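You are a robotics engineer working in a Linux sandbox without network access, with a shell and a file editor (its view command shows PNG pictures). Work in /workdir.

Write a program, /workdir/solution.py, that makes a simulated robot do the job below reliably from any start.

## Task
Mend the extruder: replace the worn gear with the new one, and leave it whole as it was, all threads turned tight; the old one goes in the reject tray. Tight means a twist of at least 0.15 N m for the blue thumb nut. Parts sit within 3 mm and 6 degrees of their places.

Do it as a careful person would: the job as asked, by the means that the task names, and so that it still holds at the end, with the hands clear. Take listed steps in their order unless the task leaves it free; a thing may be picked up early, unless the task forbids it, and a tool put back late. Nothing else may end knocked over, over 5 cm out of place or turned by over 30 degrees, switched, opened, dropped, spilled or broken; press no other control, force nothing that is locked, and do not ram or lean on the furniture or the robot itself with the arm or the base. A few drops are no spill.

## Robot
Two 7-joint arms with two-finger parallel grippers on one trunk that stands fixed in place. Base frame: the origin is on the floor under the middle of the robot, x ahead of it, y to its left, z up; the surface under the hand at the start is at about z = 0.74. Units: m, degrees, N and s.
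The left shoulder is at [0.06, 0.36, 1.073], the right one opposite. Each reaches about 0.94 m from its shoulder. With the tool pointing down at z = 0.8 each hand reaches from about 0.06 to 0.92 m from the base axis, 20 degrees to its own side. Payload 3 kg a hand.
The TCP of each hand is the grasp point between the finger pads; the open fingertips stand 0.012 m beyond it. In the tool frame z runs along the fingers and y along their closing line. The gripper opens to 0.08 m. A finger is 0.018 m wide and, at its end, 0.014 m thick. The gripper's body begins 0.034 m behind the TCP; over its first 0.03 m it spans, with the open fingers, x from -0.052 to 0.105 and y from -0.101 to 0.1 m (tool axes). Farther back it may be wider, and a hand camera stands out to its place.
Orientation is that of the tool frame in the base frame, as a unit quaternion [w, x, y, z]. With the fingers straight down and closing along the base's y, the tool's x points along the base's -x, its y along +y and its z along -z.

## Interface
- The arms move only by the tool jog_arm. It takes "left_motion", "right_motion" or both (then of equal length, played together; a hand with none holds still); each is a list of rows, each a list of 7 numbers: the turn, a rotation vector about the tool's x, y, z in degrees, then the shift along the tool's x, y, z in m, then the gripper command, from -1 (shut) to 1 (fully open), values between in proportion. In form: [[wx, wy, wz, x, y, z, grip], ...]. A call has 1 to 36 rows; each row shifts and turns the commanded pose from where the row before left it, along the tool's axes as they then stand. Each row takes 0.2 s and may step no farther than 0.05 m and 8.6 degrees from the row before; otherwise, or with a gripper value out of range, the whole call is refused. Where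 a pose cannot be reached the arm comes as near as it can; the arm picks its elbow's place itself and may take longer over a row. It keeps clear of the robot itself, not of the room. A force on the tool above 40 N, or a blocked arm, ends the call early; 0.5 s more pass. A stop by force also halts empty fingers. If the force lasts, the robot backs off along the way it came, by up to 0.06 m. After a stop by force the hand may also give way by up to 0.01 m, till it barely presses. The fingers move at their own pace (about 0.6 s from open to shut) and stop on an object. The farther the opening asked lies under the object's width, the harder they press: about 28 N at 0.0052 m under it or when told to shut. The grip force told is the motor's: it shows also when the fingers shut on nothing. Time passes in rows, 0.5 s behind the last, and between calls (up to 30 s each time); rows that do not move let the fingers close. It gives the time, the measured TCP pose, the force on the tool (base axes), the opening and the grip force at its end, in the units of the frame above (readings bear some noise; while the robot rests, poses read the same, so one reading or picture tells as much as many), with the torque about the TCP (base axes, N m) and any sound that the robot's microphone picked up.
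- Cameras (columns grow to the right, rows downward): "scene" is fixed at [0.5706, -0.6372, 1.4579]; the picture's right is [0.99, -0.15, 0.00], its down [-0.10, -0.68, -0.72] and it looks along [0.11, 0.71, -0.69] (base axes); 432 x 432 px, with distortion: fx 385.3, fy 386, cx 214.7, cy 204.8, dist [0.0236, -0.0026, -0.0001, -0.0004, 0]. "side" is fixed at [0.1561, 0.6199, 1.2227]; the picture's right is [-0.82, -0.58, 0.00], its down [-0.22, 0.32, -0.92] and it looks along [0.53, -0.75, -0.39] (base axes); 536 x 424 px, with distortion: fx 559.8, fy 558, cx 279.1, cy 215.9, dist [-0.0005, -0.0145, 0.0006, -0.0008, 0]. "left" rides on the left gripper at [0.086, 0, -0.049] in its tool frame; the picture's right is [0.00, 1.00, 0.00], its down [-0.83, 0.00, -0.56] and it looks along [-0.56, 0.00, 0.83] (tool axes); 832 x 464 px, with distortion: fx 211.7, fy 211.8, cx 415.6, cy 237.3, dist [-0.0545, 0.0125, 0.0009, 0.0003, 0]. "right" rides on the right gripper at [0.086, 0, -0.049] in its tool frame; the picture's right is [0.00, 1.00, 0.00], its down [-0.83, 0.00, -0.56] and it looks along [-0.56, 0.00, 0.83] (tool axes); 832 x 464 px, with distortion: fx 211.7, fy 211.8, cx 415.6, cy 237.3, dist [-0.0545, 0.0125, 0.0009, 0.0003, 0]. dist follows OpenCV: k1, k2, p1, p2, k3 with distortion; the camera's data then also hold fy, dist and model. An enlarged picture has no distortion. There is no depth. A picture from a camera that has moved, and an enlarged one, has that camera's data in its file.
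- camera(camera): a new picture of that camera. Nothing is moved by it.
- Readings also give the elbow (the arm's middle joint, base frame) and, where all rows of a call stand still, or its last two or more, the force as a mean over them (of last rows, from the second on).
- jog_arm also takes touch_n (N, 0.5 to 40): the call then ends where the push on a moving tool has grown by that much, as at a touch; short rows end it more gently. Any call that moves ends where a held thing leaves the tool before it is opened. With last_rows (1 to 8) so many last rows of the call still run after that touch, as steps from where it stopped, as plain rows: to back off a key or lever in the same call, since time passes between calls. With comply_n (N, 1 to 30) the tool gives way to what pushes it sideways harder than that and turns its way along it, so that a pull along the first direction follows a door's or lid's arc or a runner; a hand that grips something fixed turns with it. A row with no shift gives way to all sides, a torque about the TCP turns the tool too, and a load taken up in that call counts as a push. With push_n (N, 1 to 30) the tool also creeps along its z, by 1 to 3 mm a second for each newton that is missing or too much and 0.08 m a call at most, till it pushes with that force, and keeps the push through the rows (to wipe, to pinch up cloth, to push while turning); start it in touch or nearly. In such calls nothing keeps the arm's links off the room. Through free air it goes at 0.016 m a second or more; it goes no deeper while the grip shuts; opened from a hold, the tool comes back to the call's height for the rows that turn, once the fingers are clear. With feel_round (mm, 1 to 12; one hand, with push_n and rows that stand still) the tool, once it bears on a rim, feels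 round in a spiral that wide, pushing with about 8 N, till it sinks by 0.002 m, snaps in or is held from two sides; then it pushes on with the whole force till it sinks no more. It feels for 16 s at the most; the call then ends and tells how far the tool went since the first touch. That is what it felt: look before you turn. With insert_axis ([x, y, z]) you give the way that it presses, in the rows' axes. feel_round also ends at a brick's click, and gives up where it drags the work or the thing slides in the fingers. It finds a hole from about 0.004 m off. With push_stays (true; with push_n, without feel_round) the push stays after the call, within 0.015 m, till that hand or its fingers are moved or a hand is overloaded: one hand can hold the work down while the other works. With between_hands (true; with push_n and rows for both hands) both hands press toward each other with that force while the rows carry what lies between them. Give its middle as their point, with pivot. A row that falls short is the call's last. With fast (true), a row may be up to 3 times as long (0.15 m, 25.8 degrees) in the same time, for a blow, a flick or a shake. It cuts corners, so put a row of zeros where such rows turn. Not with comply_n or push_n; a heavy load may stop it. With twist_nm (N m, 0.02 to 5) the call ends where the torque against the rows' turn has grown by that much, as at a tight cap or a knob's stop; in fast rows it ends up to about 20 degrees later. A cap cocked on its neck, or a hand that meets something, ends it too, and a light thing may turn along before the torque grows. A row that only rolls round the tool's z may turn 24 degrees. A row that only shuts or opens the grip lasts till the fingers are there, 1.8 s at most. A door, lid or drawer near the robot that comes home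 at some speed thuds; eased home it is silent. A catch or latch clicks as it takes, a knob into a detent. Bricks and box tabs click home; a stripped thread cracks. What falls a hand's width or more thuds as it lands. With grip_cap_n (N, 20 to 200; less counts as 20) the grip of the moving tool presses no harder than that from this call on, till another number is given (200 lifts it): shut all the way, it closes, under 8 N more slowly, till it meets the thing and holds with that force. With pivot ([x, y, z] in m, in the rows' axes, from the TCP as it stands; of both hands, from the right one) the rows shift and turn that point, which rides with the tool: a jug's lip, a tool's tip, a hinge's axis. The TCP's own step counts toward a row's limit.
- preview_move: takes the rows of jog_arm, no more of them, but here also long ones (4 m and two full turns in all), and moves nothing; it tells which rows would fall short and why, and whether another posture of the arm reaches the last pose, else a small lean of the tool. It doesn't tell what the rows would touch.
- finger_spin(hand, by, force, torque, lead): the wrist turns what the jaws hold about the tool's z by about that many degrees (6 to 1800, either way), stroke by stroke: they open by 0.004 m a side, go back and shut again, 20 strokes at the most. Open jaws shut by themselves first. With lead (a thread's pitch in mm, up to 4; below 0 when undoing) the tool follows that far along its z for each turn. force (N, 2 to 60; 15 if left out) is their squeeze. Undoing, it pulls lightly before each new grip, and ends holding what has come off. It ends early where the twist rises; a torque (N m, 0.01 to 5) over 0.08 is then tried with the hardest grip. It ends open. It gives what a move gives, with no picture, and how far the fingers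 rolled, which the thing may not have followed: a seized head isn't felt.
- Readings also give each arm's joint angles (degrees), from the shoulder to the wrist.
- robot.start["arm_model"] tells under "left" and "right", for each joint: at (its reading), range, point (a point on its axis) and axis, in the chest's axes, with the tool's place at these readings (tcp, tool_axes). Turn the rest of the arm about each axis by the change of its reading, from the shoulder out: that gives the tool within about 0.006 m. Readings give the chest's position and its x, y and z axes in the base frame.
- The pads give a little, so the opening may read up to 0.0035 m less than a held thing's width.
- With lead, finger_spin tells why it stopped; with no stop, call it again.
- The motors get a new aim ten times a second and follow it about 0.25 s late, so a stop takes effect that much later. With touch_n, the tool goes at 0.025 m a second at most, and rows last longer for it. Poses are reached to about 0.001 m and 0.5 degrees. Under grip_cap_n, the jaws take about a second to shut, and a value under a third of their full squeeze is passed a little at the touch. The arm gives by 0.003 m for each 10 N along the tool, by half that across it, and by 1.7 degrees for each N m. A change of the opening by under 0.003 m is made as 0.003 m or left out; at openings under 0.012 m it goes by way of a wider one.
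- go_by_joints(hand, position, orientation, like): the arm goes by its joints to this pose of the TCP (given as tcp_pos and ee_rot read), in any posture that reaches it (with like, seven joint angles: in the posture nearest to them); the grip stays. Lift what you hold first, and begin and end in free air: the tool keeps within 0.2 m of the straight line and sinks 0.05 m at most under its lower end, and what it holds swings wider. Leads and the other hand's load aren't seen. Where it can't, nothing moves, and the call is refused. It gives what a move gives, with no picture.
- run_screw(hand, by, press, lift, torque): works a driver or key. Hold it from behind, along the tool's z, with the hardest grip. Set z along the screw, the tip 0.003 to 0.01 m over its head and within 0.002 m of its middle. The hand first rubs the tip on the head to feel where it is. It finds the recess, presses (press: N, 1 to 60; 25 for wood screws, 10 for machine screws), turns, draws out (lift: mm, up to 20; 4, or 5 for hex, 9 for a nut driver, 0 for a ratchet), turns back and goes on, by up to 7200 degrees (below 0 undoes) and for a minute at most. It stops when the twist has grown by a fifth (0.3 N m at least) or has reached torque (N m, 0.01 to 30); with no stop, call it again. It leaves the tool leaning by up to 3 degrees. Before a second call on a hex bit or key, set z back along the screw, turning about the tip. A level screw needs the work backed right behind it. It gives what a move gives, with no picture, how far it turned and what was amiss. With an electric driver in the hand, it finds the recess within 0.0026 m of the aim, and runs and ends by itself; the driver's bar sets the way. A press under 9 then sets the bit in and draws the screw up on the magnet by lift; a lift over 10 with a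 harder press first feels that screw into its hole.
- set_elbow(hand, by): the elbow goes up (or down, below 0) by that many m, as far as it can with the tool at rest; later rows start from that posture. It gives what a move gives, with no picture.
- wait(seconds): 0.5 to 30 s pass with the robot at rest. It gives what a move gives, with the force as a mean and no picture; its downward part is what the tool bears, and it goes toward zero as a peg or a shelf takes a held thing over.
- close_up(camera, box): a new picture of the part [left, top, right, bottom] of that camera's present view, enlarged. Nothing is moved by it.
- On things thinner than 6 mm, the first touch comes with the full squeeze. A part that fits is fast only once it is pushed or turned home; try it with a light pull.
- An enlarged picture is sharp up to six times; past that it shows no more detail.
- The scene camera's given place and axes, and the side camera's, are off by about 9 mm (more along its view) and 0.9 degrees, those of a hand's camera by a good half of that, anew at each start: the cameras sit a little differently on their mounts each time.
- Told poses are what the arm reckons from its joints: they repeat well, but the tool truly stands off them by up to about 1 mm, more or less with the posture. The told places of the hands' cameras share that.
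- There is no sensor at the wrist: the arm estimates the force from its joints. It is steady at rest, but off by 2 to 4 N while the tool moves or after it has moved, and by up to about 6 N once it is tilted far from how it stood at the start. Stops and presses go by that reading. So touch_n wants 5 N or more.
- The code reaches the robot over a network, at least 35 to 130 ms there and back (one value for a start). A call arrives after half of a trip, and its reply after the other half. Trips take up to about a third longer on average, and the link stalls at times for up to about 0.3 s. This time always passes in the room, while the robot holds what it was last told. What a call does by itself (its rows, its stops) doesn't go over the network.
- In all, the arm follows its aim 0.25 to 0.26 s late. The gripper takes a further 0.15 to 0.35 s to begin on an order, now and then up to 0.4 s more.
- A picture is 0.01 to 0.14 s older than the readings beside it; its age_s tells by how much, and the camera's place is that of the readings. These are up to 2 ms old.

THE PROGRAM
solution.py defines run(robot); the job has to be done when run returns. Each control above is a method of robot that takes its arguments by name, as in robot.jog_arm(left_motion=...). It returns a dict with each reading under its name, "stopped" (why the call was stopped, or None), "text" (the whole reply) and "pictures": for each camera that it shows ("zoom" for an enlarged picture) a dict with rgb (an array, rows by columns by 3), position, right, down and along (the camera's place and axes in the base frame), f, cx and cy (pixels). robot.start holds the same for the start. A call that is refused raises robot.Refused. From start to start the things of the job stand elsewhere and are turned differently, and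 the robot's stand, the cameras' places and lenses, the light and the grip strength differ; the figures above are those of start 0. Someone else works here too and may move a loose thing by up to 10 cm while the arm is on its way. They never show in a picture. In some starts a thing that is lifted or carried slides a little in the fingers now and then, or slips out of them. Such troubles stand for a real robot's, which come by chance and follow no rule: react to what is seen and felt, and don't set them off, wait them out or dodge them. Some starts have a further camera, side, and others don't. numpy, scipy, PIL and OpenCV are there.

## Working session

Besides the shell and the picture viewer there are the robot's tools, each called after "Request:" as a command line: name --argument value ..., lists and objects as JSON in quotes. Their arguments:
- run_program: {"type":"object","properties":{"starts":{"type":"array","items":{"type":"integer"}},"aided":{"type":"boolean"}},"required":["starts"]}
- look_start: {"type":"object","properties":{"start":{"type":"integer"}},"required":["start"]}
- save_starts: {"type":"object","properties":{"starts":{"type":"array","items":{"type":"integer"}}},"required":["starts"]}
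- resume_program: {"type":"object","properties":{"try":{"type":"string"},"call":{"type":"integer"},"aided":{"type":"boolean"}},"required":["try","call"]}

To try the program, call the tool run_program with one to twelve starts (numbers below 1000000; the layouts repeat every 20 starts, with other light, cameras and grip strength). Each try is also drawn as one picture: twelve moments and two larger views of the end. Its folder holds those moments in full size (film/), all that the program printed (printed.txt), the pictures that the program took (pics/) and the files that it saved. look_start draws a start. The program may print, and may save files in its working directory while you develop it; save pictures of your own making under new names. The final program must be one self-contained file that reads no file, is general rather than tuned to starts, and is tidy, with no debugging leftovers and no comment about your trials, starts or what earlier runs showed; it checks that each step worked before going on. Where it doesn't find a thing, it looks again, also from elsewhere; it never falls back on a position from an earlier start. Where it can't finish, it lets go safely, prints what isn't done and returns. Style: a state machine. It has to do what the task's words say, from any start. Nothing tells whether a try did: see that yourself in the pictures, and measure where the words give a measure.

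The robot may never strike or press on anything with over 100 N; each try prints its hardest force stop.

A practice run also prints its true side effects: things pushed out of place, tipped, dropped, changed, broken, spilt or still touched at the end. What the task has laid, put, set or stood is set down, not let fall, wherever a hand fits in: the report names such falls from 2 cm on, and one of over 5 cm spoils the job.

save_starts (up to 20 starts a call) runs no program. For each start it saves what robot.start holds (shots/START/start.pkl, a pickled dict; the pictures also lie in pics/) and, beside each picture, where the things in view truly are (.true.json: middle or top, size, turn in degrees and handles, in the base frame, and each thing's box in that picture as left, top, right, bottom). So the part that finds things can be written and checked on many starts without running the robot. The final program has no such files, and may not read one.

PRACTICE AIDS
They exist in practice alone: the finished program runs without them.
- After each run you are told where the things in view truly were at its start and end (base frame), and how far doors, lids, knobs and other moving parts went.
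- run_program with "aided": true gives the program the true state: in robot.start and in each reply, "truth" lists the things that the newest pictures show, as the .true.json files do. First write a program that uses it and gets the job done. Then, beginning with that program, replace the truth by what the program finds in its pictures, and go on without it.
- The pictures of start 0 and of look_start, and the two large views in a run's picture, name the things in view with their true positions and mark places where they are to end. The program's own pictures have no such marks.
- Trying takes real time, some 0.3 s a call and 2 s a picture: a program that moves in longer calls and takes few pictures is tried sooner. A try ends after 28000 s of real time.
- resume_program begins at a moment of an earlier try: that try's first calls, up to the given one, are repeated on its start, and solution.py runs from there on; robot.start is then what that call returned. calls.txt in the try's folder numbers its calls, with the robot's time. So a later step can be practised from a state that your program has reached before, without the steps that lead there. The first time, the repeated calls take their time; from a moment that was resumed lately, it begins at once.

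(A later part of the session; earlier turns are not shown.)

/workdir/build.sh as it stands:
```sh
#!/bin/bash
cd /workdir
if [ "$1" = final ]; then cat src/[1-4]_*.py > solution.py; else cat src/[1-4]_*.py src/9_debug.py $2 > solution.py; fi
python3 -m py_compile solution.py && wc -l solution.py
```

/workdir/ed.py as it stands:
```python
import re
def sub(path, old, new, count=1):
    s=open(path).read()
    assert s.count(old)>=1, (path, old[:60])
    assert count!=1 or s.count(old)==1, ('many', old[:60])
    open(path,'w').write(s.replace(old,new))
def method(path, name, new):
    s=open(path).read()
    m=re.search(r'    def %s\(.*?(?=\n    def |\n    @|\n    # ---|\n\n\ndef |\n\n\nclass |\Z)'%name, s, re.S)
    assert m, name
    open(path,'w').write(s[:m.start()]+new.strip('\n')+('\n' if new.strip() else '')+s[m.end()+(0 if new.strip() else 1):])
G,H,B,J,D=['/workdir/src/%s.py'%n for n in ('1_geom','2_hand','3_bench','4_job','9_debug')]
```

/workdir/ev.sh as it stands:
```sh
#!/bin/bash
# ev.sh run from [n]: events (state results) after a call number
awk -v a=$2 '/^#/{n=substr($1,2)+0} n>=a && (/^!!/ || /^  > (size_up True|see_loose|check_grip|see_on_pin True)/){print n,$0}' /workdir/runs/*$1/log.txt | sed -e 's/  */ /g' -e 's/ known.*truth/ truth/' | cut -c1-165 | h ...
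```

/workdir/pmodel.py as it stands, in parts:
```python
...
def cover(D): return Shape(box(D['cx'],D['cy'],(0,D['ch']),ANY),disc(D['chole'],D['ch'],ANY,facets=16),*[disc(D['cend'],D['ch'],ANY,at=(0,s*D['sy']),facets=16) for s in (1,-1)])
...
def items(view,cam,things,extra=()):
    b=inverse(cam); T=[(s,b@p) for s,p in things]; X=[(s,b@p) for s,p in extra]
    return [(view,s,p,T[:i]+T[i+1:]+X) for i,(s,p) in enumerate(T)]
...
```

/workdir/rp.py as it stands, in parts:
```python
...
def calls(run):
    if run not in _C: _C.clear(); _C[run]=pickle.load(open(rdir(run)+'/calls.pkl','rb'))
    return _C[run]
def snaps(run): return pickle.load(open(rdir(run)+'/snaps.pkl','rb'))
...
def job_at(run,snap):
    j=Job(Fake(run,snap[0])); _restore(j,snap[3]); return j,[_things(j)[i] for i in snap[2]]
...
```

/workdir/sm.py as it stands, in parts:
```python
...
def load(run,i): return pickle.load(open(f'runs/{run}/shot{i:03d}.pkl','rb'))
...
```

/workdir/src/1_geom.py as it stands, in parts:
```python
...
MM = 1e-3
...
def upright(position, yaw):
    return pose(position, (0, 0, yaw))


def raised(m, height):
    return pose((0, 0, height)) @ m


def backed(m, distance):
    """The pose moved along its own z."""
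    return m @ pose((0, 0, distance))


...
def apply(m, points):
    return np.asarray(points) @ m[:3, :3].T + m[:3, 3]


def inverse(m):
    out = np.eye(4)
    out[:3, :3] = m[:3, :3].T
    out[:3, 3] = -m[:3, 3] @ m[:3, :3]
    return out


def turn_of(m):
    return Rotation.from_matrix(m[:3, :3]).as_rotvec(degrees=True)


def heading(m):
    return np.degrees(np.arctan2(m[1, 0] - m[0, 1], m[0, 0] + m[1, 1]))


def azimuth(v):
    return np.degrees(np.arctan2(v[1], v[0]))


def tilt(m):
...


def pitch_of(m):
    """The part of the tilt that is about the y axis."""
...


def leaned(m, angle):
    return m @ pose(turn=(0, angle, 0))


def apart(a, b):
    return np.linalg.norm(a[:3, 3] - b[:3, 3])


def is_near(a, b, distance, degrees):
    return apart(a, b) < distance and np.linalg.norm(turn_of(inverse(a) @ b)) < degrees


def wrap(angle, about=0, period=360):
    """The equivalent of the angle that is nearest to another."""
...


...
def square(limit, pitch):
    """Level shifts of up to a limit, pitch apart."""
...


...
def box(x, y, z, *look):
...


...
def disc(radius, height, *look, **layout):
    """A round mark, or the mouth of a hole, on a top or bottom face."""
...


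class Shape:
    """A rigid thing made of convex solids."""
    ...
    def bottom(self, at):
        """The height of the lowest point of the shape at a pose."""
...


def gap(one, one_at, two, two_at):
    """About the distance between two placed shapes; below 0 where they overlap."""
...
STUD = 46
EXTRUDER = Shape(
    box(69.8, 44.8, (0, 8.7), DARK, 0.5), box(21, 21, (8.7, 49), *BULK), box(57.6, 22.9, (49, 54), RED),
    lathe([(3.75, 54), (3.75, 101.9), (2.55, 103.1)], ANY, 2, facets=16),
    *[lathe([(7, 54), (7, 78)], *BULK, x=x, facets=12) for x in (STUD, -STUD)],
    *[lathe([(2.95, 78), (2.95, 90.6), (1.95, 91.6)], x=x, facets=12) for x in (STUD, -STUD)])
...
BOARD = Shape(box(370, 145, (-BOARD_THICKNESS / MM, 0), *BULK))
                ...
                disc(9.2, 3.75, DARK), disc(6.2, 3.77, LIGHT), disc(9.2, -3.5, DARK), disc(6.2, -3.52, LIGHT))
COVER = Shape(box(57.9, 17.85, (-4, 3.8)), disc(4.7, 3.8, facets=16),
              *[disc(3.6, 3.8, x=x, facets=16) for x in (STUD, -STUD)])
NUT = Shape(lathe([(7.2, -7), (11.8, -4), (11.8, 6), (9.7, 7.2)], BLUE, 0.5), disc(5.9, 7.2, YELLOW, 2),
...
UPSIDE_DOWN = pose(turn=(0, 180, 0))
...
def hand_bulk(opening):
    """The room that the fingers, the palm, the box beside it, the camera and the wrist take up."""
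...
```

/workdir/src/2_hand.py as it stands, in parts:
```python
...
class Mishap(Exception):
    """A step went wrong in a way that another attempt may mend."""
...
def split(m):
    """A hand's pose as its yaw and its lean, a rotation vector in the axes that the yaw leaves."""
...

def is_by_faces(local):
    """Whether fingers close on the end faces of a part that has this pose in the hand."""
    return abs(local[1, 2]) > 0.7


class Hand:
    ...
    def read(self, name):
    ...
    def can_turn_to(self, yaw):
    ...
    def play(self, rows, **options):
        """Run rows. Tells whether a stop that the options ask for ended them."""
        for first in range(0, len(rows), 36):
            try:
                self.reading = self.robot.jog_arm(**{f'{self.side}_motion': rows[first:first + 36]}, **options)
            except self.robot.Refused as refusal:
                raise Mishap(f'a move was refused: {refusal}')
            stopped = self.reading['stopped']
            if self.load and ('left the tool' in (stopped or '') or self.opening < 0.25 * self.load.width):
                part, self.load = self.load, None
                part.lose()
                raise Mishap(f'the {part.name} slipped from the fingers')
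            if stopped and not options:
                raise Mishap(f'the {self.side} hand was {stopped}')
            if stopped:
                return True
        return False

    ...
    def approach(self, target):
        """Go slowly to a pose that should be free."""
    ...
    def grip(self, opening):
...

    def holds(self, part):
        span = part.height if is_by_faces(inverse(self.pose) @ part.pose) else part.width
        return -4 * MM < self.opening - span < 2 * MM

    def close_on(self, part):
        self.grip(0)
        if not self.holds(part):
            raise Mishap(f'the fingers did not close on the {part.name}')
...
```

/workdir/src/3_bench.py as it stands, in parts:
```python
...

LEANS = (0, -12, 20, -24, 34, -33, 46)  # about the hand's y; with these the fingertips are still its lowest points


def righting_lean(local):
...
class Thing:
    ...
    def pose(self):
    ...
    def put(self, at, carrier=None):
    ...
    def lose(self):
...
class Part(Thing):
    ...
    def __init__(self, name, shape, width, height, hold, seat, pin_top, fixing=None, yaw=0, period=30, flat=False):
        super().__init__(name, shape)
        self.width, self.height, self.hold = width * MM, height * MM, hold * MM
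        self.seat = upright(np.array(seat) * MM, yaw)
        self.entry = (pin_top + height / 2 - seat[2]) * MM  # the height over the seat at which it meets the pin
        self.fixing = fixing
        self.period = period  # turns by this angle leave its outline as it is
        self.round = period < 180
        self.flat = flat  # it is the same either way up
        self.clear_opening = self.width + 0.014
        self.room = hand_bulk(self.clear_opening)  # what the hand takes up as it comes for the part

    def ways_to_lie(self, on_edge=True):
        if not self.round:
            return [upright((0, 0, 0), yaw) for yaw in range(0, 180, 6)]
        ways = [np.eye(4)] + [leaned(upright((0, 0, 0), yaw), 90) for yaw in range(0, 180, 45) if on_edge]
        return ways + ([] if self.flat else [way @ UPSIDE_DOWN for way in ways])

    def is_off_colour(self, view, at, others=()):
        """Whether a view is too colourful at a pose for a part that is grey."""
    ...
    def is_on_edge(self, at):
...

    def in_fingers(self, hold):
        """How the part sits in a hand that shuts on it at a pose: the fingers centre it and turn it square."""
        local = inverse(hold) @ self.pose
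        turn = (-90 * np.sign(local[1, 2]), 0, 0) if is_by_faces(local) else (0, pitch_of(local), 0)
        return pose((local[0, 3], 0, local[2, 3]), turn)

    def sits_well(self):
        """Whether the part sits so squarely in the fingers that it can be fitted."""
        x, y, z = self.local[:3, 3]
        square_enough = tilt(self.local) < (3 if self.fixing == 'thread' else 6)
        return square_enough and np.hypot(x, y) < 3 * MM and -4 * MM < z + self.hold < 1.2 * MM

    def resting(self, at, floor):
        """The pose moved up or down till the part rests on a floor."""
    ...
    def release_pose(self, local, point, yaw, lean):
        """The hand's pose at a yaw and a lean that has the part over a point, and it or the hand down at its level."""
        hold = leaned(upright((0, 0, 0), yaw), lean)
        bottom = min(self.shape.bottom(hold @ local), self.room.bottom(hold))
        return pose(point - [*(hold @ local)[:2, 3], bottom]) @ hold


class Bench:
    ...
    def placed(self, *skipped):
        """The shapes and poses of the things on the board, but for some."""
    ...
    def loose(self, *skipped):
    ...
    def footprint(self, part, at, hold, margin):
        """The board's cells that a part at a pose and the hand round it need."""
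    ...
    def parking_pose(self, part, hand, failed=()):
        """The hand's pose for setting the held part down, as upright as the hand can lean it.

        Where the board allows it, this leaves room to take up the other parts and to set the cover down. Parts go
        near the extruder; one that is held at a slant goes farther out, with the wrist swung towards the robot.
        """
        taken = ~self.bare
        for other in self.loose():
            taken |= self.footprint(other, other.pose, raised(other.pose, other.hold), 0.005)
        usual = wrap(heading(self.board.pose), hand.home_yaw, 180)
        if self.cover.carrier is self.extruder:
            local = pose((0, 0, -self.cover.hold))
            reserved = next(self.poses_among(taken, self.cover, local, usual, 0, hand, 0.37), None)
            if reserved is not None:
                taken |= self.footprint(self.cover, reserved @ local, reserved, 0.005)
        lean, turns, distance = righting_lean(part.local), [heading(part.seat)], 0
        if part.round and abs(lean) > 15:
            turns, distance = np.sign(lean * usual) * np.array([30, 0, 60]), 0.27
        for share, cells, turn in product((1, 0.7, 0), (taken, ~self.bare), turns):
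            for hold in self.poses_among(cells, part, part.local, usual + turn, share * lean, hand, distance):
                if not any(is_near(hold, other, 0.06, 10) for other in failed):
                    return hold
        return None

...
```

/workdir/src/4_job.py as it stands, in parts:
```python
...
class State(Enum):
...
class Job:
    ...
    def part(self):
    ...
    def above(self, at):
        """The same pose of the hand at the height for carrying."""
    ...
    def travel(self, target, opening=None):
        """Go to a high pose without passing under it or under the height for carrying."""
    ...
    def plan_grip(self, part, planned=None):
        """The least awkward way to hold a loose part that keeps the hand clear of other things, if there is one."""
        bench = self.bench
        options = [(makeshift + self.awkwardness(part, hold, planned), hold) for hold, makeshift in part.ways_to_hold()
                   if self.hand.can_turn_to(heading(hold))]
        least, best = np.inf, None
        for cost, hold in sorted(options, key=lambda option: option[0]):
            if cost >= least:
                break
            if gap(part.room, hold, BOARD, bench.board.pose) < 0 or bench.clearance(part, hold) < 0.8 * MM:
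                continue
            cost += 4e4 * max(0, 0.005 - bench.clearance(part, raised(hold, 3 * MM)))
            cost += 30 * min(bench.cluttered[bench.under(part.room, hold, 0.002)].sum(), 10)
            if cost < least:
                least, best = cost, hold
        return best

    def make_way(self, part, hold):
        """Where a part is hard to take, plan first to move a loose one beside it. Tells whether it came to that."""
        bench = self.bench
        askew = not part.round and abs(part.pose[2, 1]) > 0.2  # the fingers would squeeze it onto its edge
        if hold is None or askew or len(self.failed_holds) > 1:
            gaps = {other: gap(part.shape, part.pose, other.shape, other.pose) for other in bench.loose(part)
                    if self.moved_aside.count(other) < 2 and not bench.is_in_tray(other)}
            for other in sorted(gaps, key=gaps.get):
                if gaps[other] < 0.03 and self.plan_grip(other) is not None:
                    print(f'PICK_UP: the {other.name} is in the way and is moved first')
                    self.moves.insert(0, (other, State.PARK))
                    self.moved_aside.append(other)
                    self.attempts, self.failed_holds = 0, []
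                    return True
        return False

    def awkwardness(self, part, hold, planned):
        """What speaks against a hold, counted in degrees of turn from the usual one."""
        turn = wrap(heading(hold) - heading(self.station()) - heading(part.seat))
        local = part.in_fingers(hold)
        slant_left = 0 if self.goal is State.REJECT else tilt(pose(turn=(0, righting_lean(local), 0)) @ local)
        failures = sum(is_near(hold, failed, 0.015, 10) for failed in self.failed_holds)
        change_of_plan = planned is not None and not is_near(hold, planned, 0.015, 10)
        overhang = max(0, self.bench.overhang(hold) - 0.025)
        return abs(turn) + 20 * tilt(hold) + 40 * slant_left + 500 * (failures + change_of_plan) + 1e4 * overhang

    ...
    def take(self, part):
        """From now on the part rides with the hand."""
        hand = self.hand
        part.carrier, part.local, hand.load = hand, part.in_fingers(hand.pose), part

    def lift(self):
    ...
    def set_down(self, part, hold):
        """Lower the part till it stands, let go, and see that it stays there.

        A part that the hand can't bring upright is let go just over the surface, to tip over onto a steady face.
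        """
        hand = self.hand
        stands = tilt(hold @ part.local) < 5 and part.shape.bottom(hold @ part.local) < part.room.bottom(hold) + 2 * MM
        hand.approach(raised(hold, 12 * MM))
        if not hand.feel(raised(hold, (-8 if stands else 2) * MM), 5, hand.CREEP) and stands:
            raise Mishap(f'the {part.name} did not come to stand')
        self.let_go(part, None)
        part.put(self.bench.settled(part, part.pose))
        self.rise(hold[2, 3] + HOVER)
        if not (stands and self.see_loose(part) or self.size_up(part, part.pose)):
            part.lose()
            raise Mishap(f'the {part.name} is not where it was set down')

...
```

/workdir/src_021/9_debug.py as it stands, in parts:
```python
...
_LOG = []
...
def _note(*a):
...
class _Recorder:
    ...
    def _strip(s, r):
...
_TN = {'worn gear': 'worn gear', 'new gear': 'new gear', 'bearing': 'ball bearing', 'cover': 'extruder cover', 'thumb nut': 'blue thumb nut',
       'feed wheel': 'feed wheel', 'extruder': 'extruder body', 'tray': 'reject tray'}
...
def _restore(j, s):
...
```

View /workdir/my/a.png

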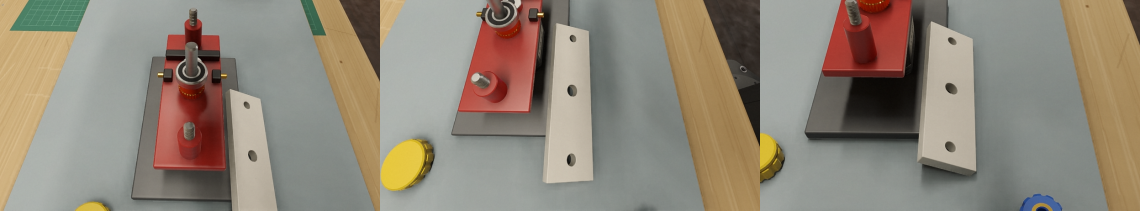

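```bash
cd /workdir && cat src/x_probe.py | head -32; cat smoke.py | head -40; sed -n 296,304p runs/023_start72/calls.txt | cut -c1-120
```

```text
# ======== the hand's true bulk, by touch
def _probe(self):
    hand, bench = self.hand, self.bench
    E = bench.extruder.position
    n = int(round(self.robot.start['left_tcp_pos'][0] * 1e4))
    def touch(rel, turn, yaw=-90, pic=False):
        high = upright(E + [*rel, 0.2], yaw)
        self.travel(high, 0.038)
        at = high @ pose(turn=turn)
        try:
            hand.go(at)
            hand.feel(raised(at, bench.level + 0.035 - hand_bulk(0.038).bottom(at)), 8)
            hit = hand.feel(raised(at, bench.level - 0.005 - at[2, 3]), 6, hand.CREEP)
            print(turn, hit, 'TCP over board %.1f' % ((hand.position[2] - 0.748) * 1e3), 'lean', np.round(split(hand.pose)[1], 1), 'j', hand.read('joint angles').round())
            if pic: self.robot.camera(camera='scene')
            hand.go(at)
        except Mishap as m: print(turn, m)
        hand.go(high)
    for l in (0, 25, 35, 44, 50, 56, 64, 72): touch((-0.11, 0.35), (0, l, 0), pic=l in (44, 64))
    for l in (-24, -30, -38, -50): touch((-0.1, 0.14), (0, l, 0))
    for r in (25, 35, -25, -35): touch((0.0, 0.33), (r, 0, 0))
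    for yaw in (-180, -90, 0):
        self.travel(upright((0.5, -0.2, 1.05), yaw), 0.038)
        p = self.robot.camera(camera='scene')['pictures']['scene']
        d = hand.position + [0, 0, 0.08] - p['position']; u, v = p['f'] * (d @ p['right']) / (d @ p['along']) + p['cx'], p['f'] * (d @ p['down']) / (d @ p['along']) + p['cy']
        self.robot.close_up(camera='scene', box=[int(max(0, u - 110)), int(max(0, v - 110)), int(min(431, u + 110)), int(min(431, v + 110))])
    return State.END
Job.next = _probe
# replay the survey of a recorded run through the current code, as far as the calls agree
from rp import *
j=Job(Fake('015_start19',0))
try: j.survey()
except Diverged as e: print('diverged',e)
print(j.bench.extruder.position,j.bench.tray.known,j.bench.new_gear.known)
for name in ('park','pick_up','reject'):
    S=[s for s in snaps('015_start19') if s[1]==name]
    for s in S:
        j,_=job_at('015_start19',s); t=time.time(); p=j.part
        if name=='park': h=j.bench.parking_pose(p,j.hand); print(name,p.name,h[:3,3]-j.bench.extruder.position,heading(h),tilt(h),'%.1fs'%(time.time()-t))
        if name=='pick_up':
            h=j.plan_grip(p); print(name,p.name,(h[:3,3]-p.position)*1e3,heading(h),tilt(h),'%.1fs'%(time.time()-t))
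            if p.round and not p.flat:
                keep=p.pose
                for way in p.ways_to_lie()[1:4]:
                    p.put(p.resting(pose(p.position)@way,j.bench.level)); t=time.time()
                    try: h=j.plan_grip(p); h is None or print('    tilt',round(tilt(p.pose)),(h[:3,3]-p.position)*1e3,round(heading(h)),round(pitch_of(pose(turn=(0,0,-heading(h)))@h)),'%.1fs'%(time.time()-t))
                    except Mishap as m: print('   ',m)
print('--- releases')
for s in [s for s in snaps('015_start19') if s[1]=='park']:
    j,_=job_at('015_start19',s); p=j.part
    for pitch in (136,-156,46,-66,102,20) if p.round else (20,-20):
        p.local=pose((0,0,-0.005),(0,pitch,0)); t=time.time()
        h=j.bench.parking_pose(p,j.hand)
        print(p.name,pitch,None if h is None else (h[:3,3]-j.bench.extruder.position,round(heading(h)),round(pitch_of(pose(turn=(0,0,-heading(h)))@h)),'fall %.0f'%((p.shape.bottom(h@p.local)-j.bench.level)*1e3)),'%.1fs'%(time.time()-t))
296 523.8 s jog_arm
297 524.0 s close_up
298 525.7 s jog_arm
299 525.8 s close_up
300 542.0 s jog_arm
301 546.1 s jog_arm
302 546.2 s close_up
303 547.5 s jog_arm
304 550.2 s jog_arm
```

```bash
cd /workdir && python3 - <<'EOF'
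from ed import *
sub(G,'''COVER = Shape(box(57.9, 17.85, (-4, 3.8)), disc(4.7, 3.8, facets=16),
              *[disc(3.6, 3.8, x=x, facets=16) for x in (STUD, -STUD)])''','''COVER = Shape(box(57.9, 17.85, (-4, 3.8)),
              *[disc(r, z, x=x, facets=16) for r, x in ((4.7, 0), (3.6, STUD), (3.6, -STUD)) for z in (3.8, -4)])''')
sub(G,'''def leaned(m, angle):
    return m @ pose(turn=(0, angle, 0))
''','''def leaned(m, angle):
    return m @ pose(turn=(0, angle, 0))


def canted(m, angle):
    return m @ pose(turn=(angle, 0, 0))


def cant_of(m):
    """The part of the tilt that is about the x axis."""
    return np.degrees(np.arcsin(np.clip(-m[1, 2], -1, 1)))
''')
sub(H,'''def is_by_faces(local):
    """Whether fingers close on the end faces of a part that has this pose in the hand."""
    return abs(local[1, 2]) > 0.7
''','''def is_by_faces(local):
    """Whether fingers close on the end faces of a part that has this pose in the hand."""
    return abs(cant_of(local)) > 45
''')
sub(H,'''self.opening < 0.25 * self.load.width''','''self.opening < 0.4 * self.load.height''')
method(H,'holds','''
    def holds(self, part):
        """Whether the opening suits the part: by its sides, by its faces or, if it was canted, in between."""
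        cant = abs(cant_of(inverse(self.pose) @ part.pose))
        least, most = part.height if cant > 25 else part.width, part.width if cant < 65 else part.height
        return least - 4 * MM < self.opening < most + 2 * MM
''')
method(B,'ways_to_lie','''
    def ways_to_lie(self, on_edge=True):
        if not self.round:
            return [canted(upright((0, 0, 0), yaw), cant) for yaw in range(0, 180, 6) for cant in (0, 90)]
        ways = [np.eye(4)] + [leaned(upright((0, 0, 0), yaw), 90) for yaw in range(0, 180, 45) if on_edge]
        return ways + ([] if self.flat else [way @ UPSIDE_DOWN for way in ways])
''')
method(B,'ways_to_hold','''
    def places_to_hold(self):
        """Poses of the hand with the loose part between its fingers, and how makeshift each is."""
        at = self.pose
        if not self.round:
            for side, askew, shift in product((0, 180), (0, -8, 8), (0, -25, 25, -48, 48)):
                place = upright(apply(at, (shift * MM, 0, 0)), azimuth(at[:3, 0]) + side + askew)
                cant = wrap(cant_of(inverse(place) @ at), 0, 90)
                for taken_up in {0, np.clip(8 * round(cant / 8), -16, 16)}:
                    yield canted(place, taken_up), 30 * abs(askew) + 12 * abs(shift) + 40 * abs(cant - taken_up)
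            return
        if self.is_on_edge(at):
            turns = [(azimuth(at[:3, 2]) + side + askew, 15 * abs(askew))
                     for side in range(0, 360, 90) for askew in (0, -20, 20)]
        else:
            turns = [(heading(at) + turn, 20 * (turn % self.period > 0)) for turn in range(0, 360, 15)]
        for (yaw, makeshift), shift in product(turns, (0, -4, 4)):
            yield upright(self.position, yaw) @ pose((shift * MM, 0, 0)), makeshift + 75 * abs(shift)

    def ways_to_hold(self):
        """The same at all leans, with the fingers just over what the part lies on, or a little higher."""
        for (place, makeshift), lean in product(self.places_to_hold(), LEANS):
            hold = leaned(place, lean)
            lowest = max(0, self.shape.bottom(self.pose) + 1.8 * MM - self.room.bottom(hold))
            hold = raised(hold, self.hold if max(tilt(hold), tilt(self.pose)) < 5 else lowest)
            for extra in (0, 1.5, 3.5):
                yield raised(hold, extra * MM), makeshift + 100 * extra
''')
method(B,'in_fingers','''
    def in_fingers(self, hold):
        """How the part sits in a hand that shuts on it at a pose: the fingers centre it and turn it square."""
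        local = inverse(hold) @ self.pose
        cant = 90 * np.sign(cant_of(local)) * is_by_faces(local)
        if not self.round:
            pitch = wrap(azimuth(local[::2, 0] * [1, -1]), 0, 180)
        else:
            pitch = 0 if cant else pitch_of(local)
        return canted(pose((local[0, 3], 0, local[2, 3]), (0, pitch, 0)), cant)
''')
sub(B,'''        hold = leaned(upright((0, 0, 0), yaw), lean)
        bottom''','''        hold = leaned(upright((0, 0, 0), yaw), lean)
        if is_by_faces(local) and not self.round:
            hold = canted(hold, 20)  # so that it topples from its edge
        bottom''')
sub(J,'''        hand.approach(raised(hold, 12 * MM))
        if not hand.feel''','''        hand.approach(raised(hold, (12 if part.round else 20) * MM))
        if not hand.feel''')
EOF
cat > w2.py <<'EOF'
from rp import *
s=[s for s in snaps('023_start72') if s[0]==299 and s[1]=='pick_up'][0]
j,_=job_at('023_start72',s); p=j.part; E=j.bench.extruder.position; keep=p.pose
def show(tag):
    t=time.time(); h=j.plan_grip(p)
    if h is None: print(tag,None); return
    y,l=split(h); loc=p.in_fingers(h)
    print(tag,np.round((h[:3,3]-p.position)*1e3,1),round(y),np.round(l),'local',np.round(loc[:3,3]*1e3),np.round(turn_of(loc)),'res',round(cant_of(inverse(h)@p.pose)),'%.1fs'%(time.time()-t))
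    return h,loc
show('real')
for q in j.bench.loose(p): q.known=False
show('alone')
for dy in (-0.02,-0.04,-0.06): p.put(pose((0,dy,0))@keep); show(dy)
for c in (0,10,40,60,90):
    p.put(p.resting(canted(upright(E+[0,0.2,0],-80),c),E[2])); h,loc=show(('free',c))
    p.local=loc; p.carrier=j.hand; r=j.bench.parking_pose(p,j.hand); print('     park',np.round((r[:3,3]-E)*1e3),split(r),round(tilt(r@loc)))
EOF
python3 w2.py
```

```text
real [-0.3 48.  12.1] -90 [16.  0.  0.] local [ 48.   0. -12.] [ 0. -0.  0.] res 12 2.1s
alone [-0.3 48.  12.1] -90 [16.  0.  0.] local [ 48.   0. -12.] [ 0. -0.  0.] res 12 1.0s
-0.02 [-0.3 48.  13.6] -83 [ 16. -12.   0.] local [ 44.   0. -21.] [ 0. 10.  0.] res 12 2.6s
-0.04 None
-0.06 [  0.3 -48.   14.3] -87 [16. 19. -0.] local [-40.   0. -29.] [  0. -20.   0.] res 12 1.8s
('free', 0) [0. 0. 9.] -80 [0. 0. 0.] local [ 0.  0. -9.] [0. 0. 0.] res 0 0.2s
     park [  2. 139.  13.] (np.float64(-89.42806942855321), array([0., 0., 0.])) 0
('free', 10) [ 0.   0.  12.2] -80 [ 8.  0. -0.] local [  0.   0. -12.] [0. 0. 0.] res 2 0.2s
     park [  2. 139.  16.] (np.float64(-89.42806942855321), array([0., 0., 0.])) 0
('free', 40) [0.  0.  9.8] -80 [16.  0. -0.] local [ 0.  0. -9.] [0. 0. 0.] res 24 0.2s
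     park [  2. 139.  13.] (np.float64(-89.42806942855321), array([0., 0., 0.])) 0
('free', 60) [0.  0.  6.8] -80 [-16.  -0.  -0.] local [ 0.  0. -7.] [90.  0.  0.] res 76 0.3s
     park [ -1. 139.  25.] (np.float64(-89.42806942855321), array([20., -0.,  0.])) 110
('free', 90) [0. 0. 0.] -80 [0. 0. 0.] local [0. 0. 0.] [90.  0.  0.] res 90 0.2s
     park [  2. 139.  25.] (np.float64(-89.42806942855321), array([20., -0.,  0.])) 110
```

```bash
cd /workdir && cat > w3.py <<'EOF'
from rp import *
s=[s for s in snaps('023_start72') if s[0]==299 and s[1]=='pick_up'][0]
j,_=job_at('023_start72',s); p=j.part; b=j.bench; E=b.extruder.position; keep=p.pose
for q in b.loose(p): q.known=False
p.put(pose((0,-0.04,0))@keep); print((p.position-E)*1e3)
R=[]
for h,m in p.ways_to_hold():
    if not j.hand.can_turn_to(heading(h)) or abs((h[:3,3]-p.position)[1])<0.04: continue
    c=[min(gap(p.room,backed(h,k),*it) for it in b.placed(p)) for k in (0,0.015,0.03,0.05)]
    R.append((min(c),gap(p.room,h,BOARD,b.board.pose),h,c))
R.sort(key=lambda r:-min(r[0],r[1]+0.001))
for c,g,h,cs in R[:6]:
    y,l=split(h); w=[(round(float(gap(Shape(a),h,Shape(e),b.extruder.pose))*1e3,1),i,k) for i,a in enumerate(p.room.solids) for k,e in enumerate(EXTRUDER.solids)]
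    print(np.round(np.array(cs)*1e3,1),'%.1f'%(g*1e3),np.round((h[:3,3]-p.position)*1e3,1),round(y),np.round(l),sorted(w)[:2])
EOF
python3 w3.py
```

```text
[-47.19  -2.38  11.93]
[-1.6 -1.8  2.  15.4] 1.6 [  0.3 -48.   14.8] -91 [18. 45.  0.] [(-1.6, 1, 2), (1.2, 0, 2)]
[-1.7 -2.6  2.6 15.4] 3.1 [  0.3 -48.   16.3] -91 [18. 45.  0.] [(-1.7, 1, 2), (-0.3, 0, 2)]
[-3.5  2.2  1.   3.7] 3.1 [-0.3 48.   6.1] -82 [ -0. -33.  -0.] [(-3.5, 0, 0), (-0.6, 4, 2)]
[-3.4 -3.6 -3.2 11.2] 1.6 [  0.3 -48.   14.8] -75 [18. 45.  0.] [(-3.4, 1, 2), (-0.5, 1, 4)]
[-3.7  4.9  5.6 10.3] 5.1 [  0.3 -48.    8. ] -90 [-0. 46.  0.] [(-3.7, 0, 0), (4.6, 4, 2)]
[-3.7  1.2 -0.1  4.7] 5.1 [-0.3 48.   8.1] -82 [ -0. -33.  -0.] [(-3.7, 0, 0), (0.2, 4, 5)]
```

```bash
cd /workdir && python3 - <<'EOF'
from ed import *
sub(B,'''                for taken_up in {0, np.clip(8 * round(cant / 8), -16, 16)}:
''','''                for taken_up in np.sign(cant) * np.arange(0, min(abs(cant), 20) + 1, 6):
''')
EOF
python3 w3.py; python3 w2.py | head -5
```

```text
[-47.19  -2.38  11.93]
[ 3.1  3.5  3.4 16.1] 5.1 [  0.3 -48.   12. ] -95 [ 7. 46.  0.] [(3.1, 0, 0), (3.4, 1, 2)]
[ 1.2  1.4  1.8 15.8] 1.6 [  0.3 -48.   12.3] -93 [13. 45. -0.] [(1.2, 1, 2), (6.1, 0, 2)]
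[ 1.1  1.8  2.1 12.1] 3.1 [  0.3 -48.   10. ] -87 [ 7. 46.  0.] [(1.1, 0, 0), (1.6, 1, 2)]
[1.1 1.1 1.1 9. ] 3.1 [  0.3 -48.   10.2] -96 [ 6. 34.  0.] [(1.1, 0, 0), (1.9, 1, 2)]
[ 1.1  4.4  4.2 14.7] 3.1 [  0.3 -48.   10. ] -95 [ 7. 46.  0.] [(1.1, 0, 0), (4.7, 1, 2)]
[ 0.1  0.9  0.9 13.5] 5.1 [  0.3 -48.   12. ] -87 [ 7. 46.  0.] [(0.1, 1, 2), (3.1, 0, 0)]
real [-0.3 48.  13.3] -90 [18.  0.  0.] local [ 48.   0. -13.] [ 0. -0.  0.] res 10 2.8s
alone [-0.3 48.  13.3] -90 [18.  0.  0.] local [ 48.   0. -13.] [ 0. -0.  0.] res 10 1.4s
-0.02 [-0.3 48.  14.8] -92 [ 18. -12.  -0.] local [ 44.   0. -24.] [ 0. 12.  0.] res 10 3.3s
-0.04 [  0.3 -48.   12.3] -93 [13. 45. -0.] local [-25.   0. -42.] [  0. -45.   0.] res 16 15.1s
-0.06 [  0.3 -48.   15.5] -86 [18. 19. -0.] local [-40.   0. -30.] [  0. -20.   0.] res 10 3.4s
```

```bash
cd /workdir && cat > mkresume.py <<'EOF'
# mkresume.py RUN CALL [extra.py] : dev build that continues from a recorded state
import sys,pickle,base64,zlib,subprocess
from rp import *
run,n=sys.argv[1],int(sys.argv[2])
s=[s for s in snaps(run) if s[0]==n][0]
st=dict(calls(run)[0][2]); st['pictures']={k:{kk:(np.zeros((464,832,3),np.uint8) if kk=='rgb' else vv) for kk,vv in v.items()} for k,v in st['pictures'].items() if k in('left','right')}
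blob=base64.b64encode(zlib.compress(pickle.dumps((st,s[3]),protocol=2))).decode()
open('src/x_resume.py','w').write(f'''

import base64 as _b64, zlib as _zlib
_START, _STATE = _pickle.loads(_zlib.decompress(_b64.b64decode("{blob}")))
_init = _Recorder.__init__
def _init2(s, robot):
    _init(s, robot); s.start = _START; _LOG[0] = ('start', {{}}, s._strip(_START))
_Recorder.__init__ = _init2
def _resume(self):
    _restore(self, _STATE); self.attempts = 0
    return State.NEXT
Job.survey = _resume
'''+(open(sys.argv[3]).read() if len(sys.argv)>3 else ''))
print(s[1]); subprocess.run(['./build.sh','x','src/x_resume.py'])
EOF
cat > src/x_stop.py <<'EOF'
_fm = Job.finish_move
def _stop(self):
    out = _fm(self)
    return State.END if self.moves and self.goal is State.FIT and self.part.name == 'thumb nut' and self.bench.cover.carrier is self.bench.extruder else out
Job.finish_move = _stop
EOF
python3 mkresume.py 023_start72 299 src/x_stop.py
```

```text
1937 solution.py
pick_up
```

Request:
resume_program --try "023_start72" --call 299 --aided true

```text
start 72: the program ran to its end; ended at 794 s after 140 calls; force stops 0; side effects: none; picture: runs/024_start72/film.png
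truly, at the start (base frame, m): new gear middle [0.672, 0.179, 0.756], turned 93.0 degrees; extruder cover middle [0.635, 0.0, 0.83], turned -90.0 degrees; blue thumb nut middle [0.635, 0.046, 0.841], turned -90.0 degrees; blue thumb nut middle [0.635, -0.046, 0.841], turned -90.0 degrees; feed wheel middle [0.635, 0.0, 0.848], turned -90.0 degrees; worn gear middle [0.635, 0.0, 0.81], turned -90.0 degrees; scrap top [0.565, -0.24, 0.752], turned -90.0 degrees; reject tray middle [0.565, -0.24, 0.76], turned -90.0 degrees; extruder body middle [0.635, 0.0, 0.799], turned -90.0 degrees; extruder parts board middle [0.635, 0.0, 0.748], turned -90.0 degrees
truly, at the end (base frame, m): new gear middle [0.635, 0.002, 0.81], turned 70.0 degrees; extruder cover middle [0.635, 0.002, 0.83], turned -90.0 degrees; blue thumb nut middle [0.594, 0.164, 0.755], turned -121.0 degrees; blue thumb nut middle [0.6, 0.129, 0.755], turned -103.0 degrees; feed wheel middle [0.685, 0.129, 0.755], turned -161.0 degrees; worn gear middle [0.566, -0.241, 0.76], turned -90.0 degrees; scrap top [0.565, -0.24, 0.752], turned -90.0 degrees; extruder body middle [0.635, 0.002, 0.799], turned -90.0 degrees; extruder parts board middle [0.635, 0.0, 0.748], turned -90.0 degrees; reject tray middle [0.565, -0.24, 0.76], turned -90.0 degrees; extruder leaflet middle [0.979, 0.093, 0.873], turned -75.0 degrees
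PICK_UP: the feed wheel is in the way and is moved first
PICK_UP: the feed wheel is not where it was
PICK_UP: the thumb nut is in the way and is moved first
PICK_UP: the thumb nut is in the way and is moved first
FIT: the cover sits badly in the fingers and is taken up anew
FIT: the cover sits badly in the fingers and is taken up anew
```

```bash
cd /workdir && ./ev.sh 024_start72 50 30 | cut -c1-160; python3 tl.py 024_start72 56 100 cover | cut -c1-150 | sed -e 's/  */ /g' | grep -v reach/go
```

```text
52 > see_loose True thumb nut err [ 0.1 -0.7 0.2] yaw -89.6/-103.0 tilt 0.0/0 at [0.6, 0.129, 0.755]
58 > check_grip True thumb nut err [0.5 0.6 1.3] yaw -89.5/-103.0 tilt 0.6/0 at [0.6, 0.129, 0.882] local [-0.2 0.1 0.6] [-0. -0.2 -0. ]
66 > see_loose True thumb nut err [ 0.7 -0.6 0.4] yaw -89.5/-103.0 tilt 0.0/0 at [0.6, 0.129, 0.755]
70 > see_loose True cover err [ 0.7 -0.7 0.4] yaw 90.3/-90.0 tilt 28.4/27 at [0.586, 0.04, 0.76]
82 > check_grip True cover err [1.3 0.3 0.6] yaw -89.8/-90.0 tilt 0.6/6 at [0.574, -0.047, 0.881] local [48.3 0.3 -2.5] [ 0.3 -0.2 0.1]
83 > check_grip True cover err [1.3 0.3 0.6] yaw -89.9/-90.0 tilt 0.8/6 at [0.574, -0.047, 0.881] local [48.3 0.3 -2.5] [ 0.6 -0.2 0.1]
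91 > see_loose True cover err [ 0.7 -0.1 0.5] yaw -89.2/-90.0 tilt 0.0/0 at [0.635, 0.242, 0.752]
95 > see_loose True cover err [0.5 0.4 0.7] yaw -89.2/-90.0 tilt 0.0/0 at [0.635, 0.242, 0.752]
106 > check_grip True cover err [-0.1 0.2 1. ] yaw -89.4/-90.0 tilt 0.3/0 at [0.575, 0.002, 0.875] local [ 0.1 0. -4. ] [-0. 0.4 0.3]
107 > check_grip True cover err [-0.1 0.1 0.9] yaw -89.4/-90.0 tilt 0.3/0 at [0.575, 0.002, 0.875] local [ 0.2 0.1 -4.1] [0. 0.3 0.3]
116 > see_loose True cover err [ 0.1 -0.5 0.6] yaw -89.3/-90.0 tilt 0.0/0 at [0.66, 0.213, 0.752]
120 > see_loose True cover err [-0. -0.2 0.7] yaw -89.3/-90.0 tilt 0.0/0 at [0.66, 0.213, 0.752]
130 > check_grip True cover err [-0.1 -0.1 1. ] yaw -89.4/-90.0 tilt 0.1/0 at [0.575, 0.002, 0.878] local [0.1 0. 0.1] [0.1 0.2 0.2]
140 > see_on_pin True cover err [-0.3 -0.1 0.5] yaw -89.4/-90.0 tilt 0.1/0 at [0.635, 0.002, 0.83] seat [-0. -0.1 0.1]
56 close_on/close_on/grip [600.2 128.5 762.5] y-90 l-0 op22.8 F[2. 1. 3.] [([0.586, 0.04, 0.76], 27)]
57 pick_up/lift/feel [600.4 129.4 890.2] y-90 l-0 op22.8 F[ 2. 2. -2.] [([0.586, 0.04, 0.76], 27)]
58 park/check_grip/look [([0.586, 0.04, 0.76], 27)]
59 has_room/travel/go [600.6 127.8 888.8] y-90 l0 op22.8 F[-0. 3. 1.] [([0.586, 0.04, 0.76], 27)]
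60 has_room/approach/feel [601. 127.7 807.6] y-89 l0 op22.8 F[0. 1. 5.] [([0.586, 0.04, 0.76], 27)]
61 park/has_room/look [([0.586, 0.04, 0.76], 27)]
62 set_down/approach/feel [599.7 127.9 773.4] y-90 l0 op22.8 F[2. 2. 4.] [([0.586, 0.04, 0.76], 27)]
63 park/set_down/feel [600.4 128.2 762.7] y-90 l0 op22.8 F[2. 2. 5.] STOP [([0.586, 0.04, 0.76], 27)]
64 set_down/let_go/grip [600.4 128.2 762.7] y-90 l0 op37.7 F[2. 2. 4.] [([0.586, 0.04, 0.76], 27)]
65 set_down/rise/go [600.3 128.6 806.8] y-90 l0 op37.7 F[2. 2. 0.] [([0.586, 0.04, 0.76], 27)]
66 set_down/see_loose/look [([0.586, 0.04, 0.76], 27)]
67 travel/rise/go [600.1 128.8 888. ] y-90 l0 op37.7 F[2. 1. 1.] [([0.586, 0.04, 0.76], 27)]
68 pick_up/travel/go [573.9 86.9 904.4] y-89 l-0 op49.6 F[ 3. 5. -0.] [([0.586, 0.04, 0.76], 27)]
69 pick_up/approach/feel [573.8 87. 817.5] y-90 l0 op49.6 F[2. 4. 2.] [([0.586, 0.04, 0.76], 27)]
70 pick_up/see_loose/look [([0.586, 0.04, 0.76], 27)]
71 close_on/approach/feel [580.1 86.5 791.7] y-90 l0 op49.6 F[0. 4. 2.] [([0.586, 0.04, 0.76], 27)]
75 close_on/approach/feel [586.3 87.3 773.9] y-89 l-0 op49.6 F[-1. 2. 2.] [([0.586, 0.04, 0.76], 27)]
77 close_on/close_on/grip [586.3 87.3 773.4] y-90 l0 op35.4 F[1. 1. 1.] [([0.59, 0.039, 0.761], 24)]
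78 pick_up/back_off/feel [572.8 87.3 816.2] y-90 l0 op35.4 F[0. 3. 0.] [([0.576, 0.039, 0.804], 24)]
79 pick_up/lift/feel [572.6 86.9 902.9] y-90 l0 op35.4 F[ 1. 1. -1.] [([0.576, 0.039, 0.891], 24)]
80 fit/travel/go [574.9 1.7 892.9] y-90 l-0 op35.4 F[3. 2. 0.] [([0.574, -0.047, 0.881], 6)]
81 fit/find_extruder/look [([0.574, -0.047, 0.881], 6)]
82 fit/check_grip/look [([0.574, -0.047, 0.881], 6)]
83 park/check_grip/look [([0.574, -0.047, 0.881], 6)]
84 has_room/travel/go [548.9 291.1 891.1] y-89 l0 op35.4 F[ 2. -0. 1.] [([0.549, 0.243, 0.878], 6)]
85 park/has_room/look [([0.549, 0.242, 0.878], 6)]
86 has_room/travel/go [634.8 290.6 891. ] y-90 l0 op35.4 F[ 2. 2. -1.] [([0.635, 0.242, 0.879], 6)]
87 set_down/approach/feel [634.2 291.1 783.2] y-90 l-0 op35.4 F[2. 3. 2.] [([0.634, 0.243, 0.771], 6)]
88 park/set_down/feel [634.4 290.7 765.9] y-89 l0 op35.4 F[2. 1. 4.] STOP [([0.635, 0.242, 0.754], 5)]
89 set_down/let_go/grip [634.3 290.7 765.9] y-89 l0 op50.3 F[2. 1. 3.] [([0.635, 0.242, 0.752], 0)]
90 set_down/rise/go [634.8 290.9 809.3] y-89 l0 op50.3 F[2. 0. 0.] [([0.635, 0.242, 0.752], 0)]
91 set_down/see_loose/look [([0.635, 0.242, 0.752], 0)]
92 travel/rise/go [634. 289.7 888. ] y-89 l0 op50.3 F[1. 3. 1.] [([0.635, 0.242, 0.752], 0)]
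93 pick_up/travel/go [636. 242.1 886.7] y-89 l0 op50.3 F[1. 1. 0.] [([0.635, 0.242, 0.752], 0)]
94 pick_up/approach/feel [636.7 242.8 807. ] y-89 l0 op50.3 F[3. 2. 4.] [([0.635, 0.242, 0.752], 0)]
95 pick_up/see_loose/look [([0.635, 0.242, 0.752], 0)]
96 close_on/approach/feel [635.5 241.4 781.7] y-89 l0 op50.3 F[ 1. -0. 4.] [([0.635, 0.242, 0.752], 0)]
99 close_on/approach/feel [635.3 241.9 761.6] y-89 l0 op50.3 F[2. 2. 2.] [([0.635, 0.242, 0.752], 0)]
```

```bash
cd /workdir && python3 - <<'EOF'
from ed import *
sub(J,'''        askew = not part.round and abs(part.pose[2, 1]) > 0.2  # the fingers would squeeze it onto its edge
        if hold is None or askew or len(self.failed_holds) > 1:''','''        if hold is None or len(self.failed_holds) > 1:''')
sub(J,'''                    self.moved_aside.append(other)
''','''                    self.moved_aside.append(other)
                    part.berth = 0.035
''')
sub(J,'''        part.carrier, part.local, hand.load = hand, part.in_fingers(hand.pose), part
''','''        part.carrier, part.local, part.berth, hand.load = hand, part.in_fingers(hand.pose), BERTH, part
''')
sub(B,'''            taken |= self.footprint(other, other.pose, raised(other.pose, other.hold), 0.005)''','''            taken |= self.footprint(other, other.pose, raised(other.pose, other.hold), other.berth)''')
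sub(B,'''                taken |= self.footprint(self.cover, reserved @ local, reserved, 0.005)''','''                taken |= self.footprint(self.cover, reserved @ local, reserved, BERTH)''')
sub(B,'''        self.room = hand_bulk(self.clear_opening)  # what the hand takes up as it comes for the part
''','''        self.room = hand_bulk(self.clear_opening)  # what the hand takes up as it comes for the part
        self.berth = BERTH
''')
sub(B,'''are still its lowest points
''','''are still its lowest points
BERTH = 0.005  # the room that is left free round a loose part and the hand that will take it
''')
EOF
cat > src/x_drop4.py <<'EOF'


# ======== staged plain drops over and beside the extruder, followed by the program's own recovery
_rng = None
_count = {}
def _staged(inner, goal):
    def state(self):
        global _rng
        hand, part, bench = self.hand, self.hand.load, self.bench
        if _rng is None: _rng = np.random.default_rng(int(self.robot.start['left_tcp_pos'][0] * 1e4) + _SEED)
        key = (id(part), self.goal)
        if self.goal is not goal or _count.get(key, 0) >= _TIMES.get(part.name, 1) or tilt(part.local) > 10: return inner(self)
        _count[key] = _count.get(key, 0) + 1
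        if _rng.random() > _P.get(part.name, 0.6): return inner(self)
        side = np.sign(-hand.home_yaw); E = bench.extruder.position; seat = apply(bench.extruder.pose, part.seat[:3, 3]) - E
        if part.round: x, y = _rng.normal(0, 0.012), seat[1] + side * _rng.uniform(0.004, 0.1 - side * seat[1])
        else: x, y = _rng.uniform(-0.075, 0.012), _rng.uniform(0, 0.12)
        self.travel(self.above(upright(E + [x, y, 0], hand.home_yaw + heading(part.seat))))
        hand.load = None; part.lose()
        hand.grip(part.width + 0.006)
        self.robot.wait(seconds=2)
        hand.grip(0.004)
        t = [t for t in self.robot.truth or [] if t['name'] == _TN[part.name]]
        _note('!! STAGED', part.name, round(x * 1e3), round(y * 1e3), [(np.round((np.array(a['centre']) - E) * 1e3).tolist(), a['tilt']) for a in t])
        self.attempts = 0
        raise Mishap('.')
    return state
_SEED, _TIMES, _P = 1, {'cover': 2}, {'cover': 1, 'bearing': 0.9, 'worn gear': 0.8, 'new gear': 0.9, 'thumb nut': 0.4}
Job.park, Job.reject, Job.fit = _staged(Job.park, State.PARK), _staged(Job.reject, State.REJECT), _staged(Job.fit, State.FIT)
import builtins as _bi
def print(*a):
    if not str(a[0]).endswith(': .') and 'sits badly' not in str(a[0]) and 'stand upright' not in str(a[0]): _bi.print(*a)
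EOF
./build.sh x src/x_drop4.py
```

```text
1954 solution.py
```

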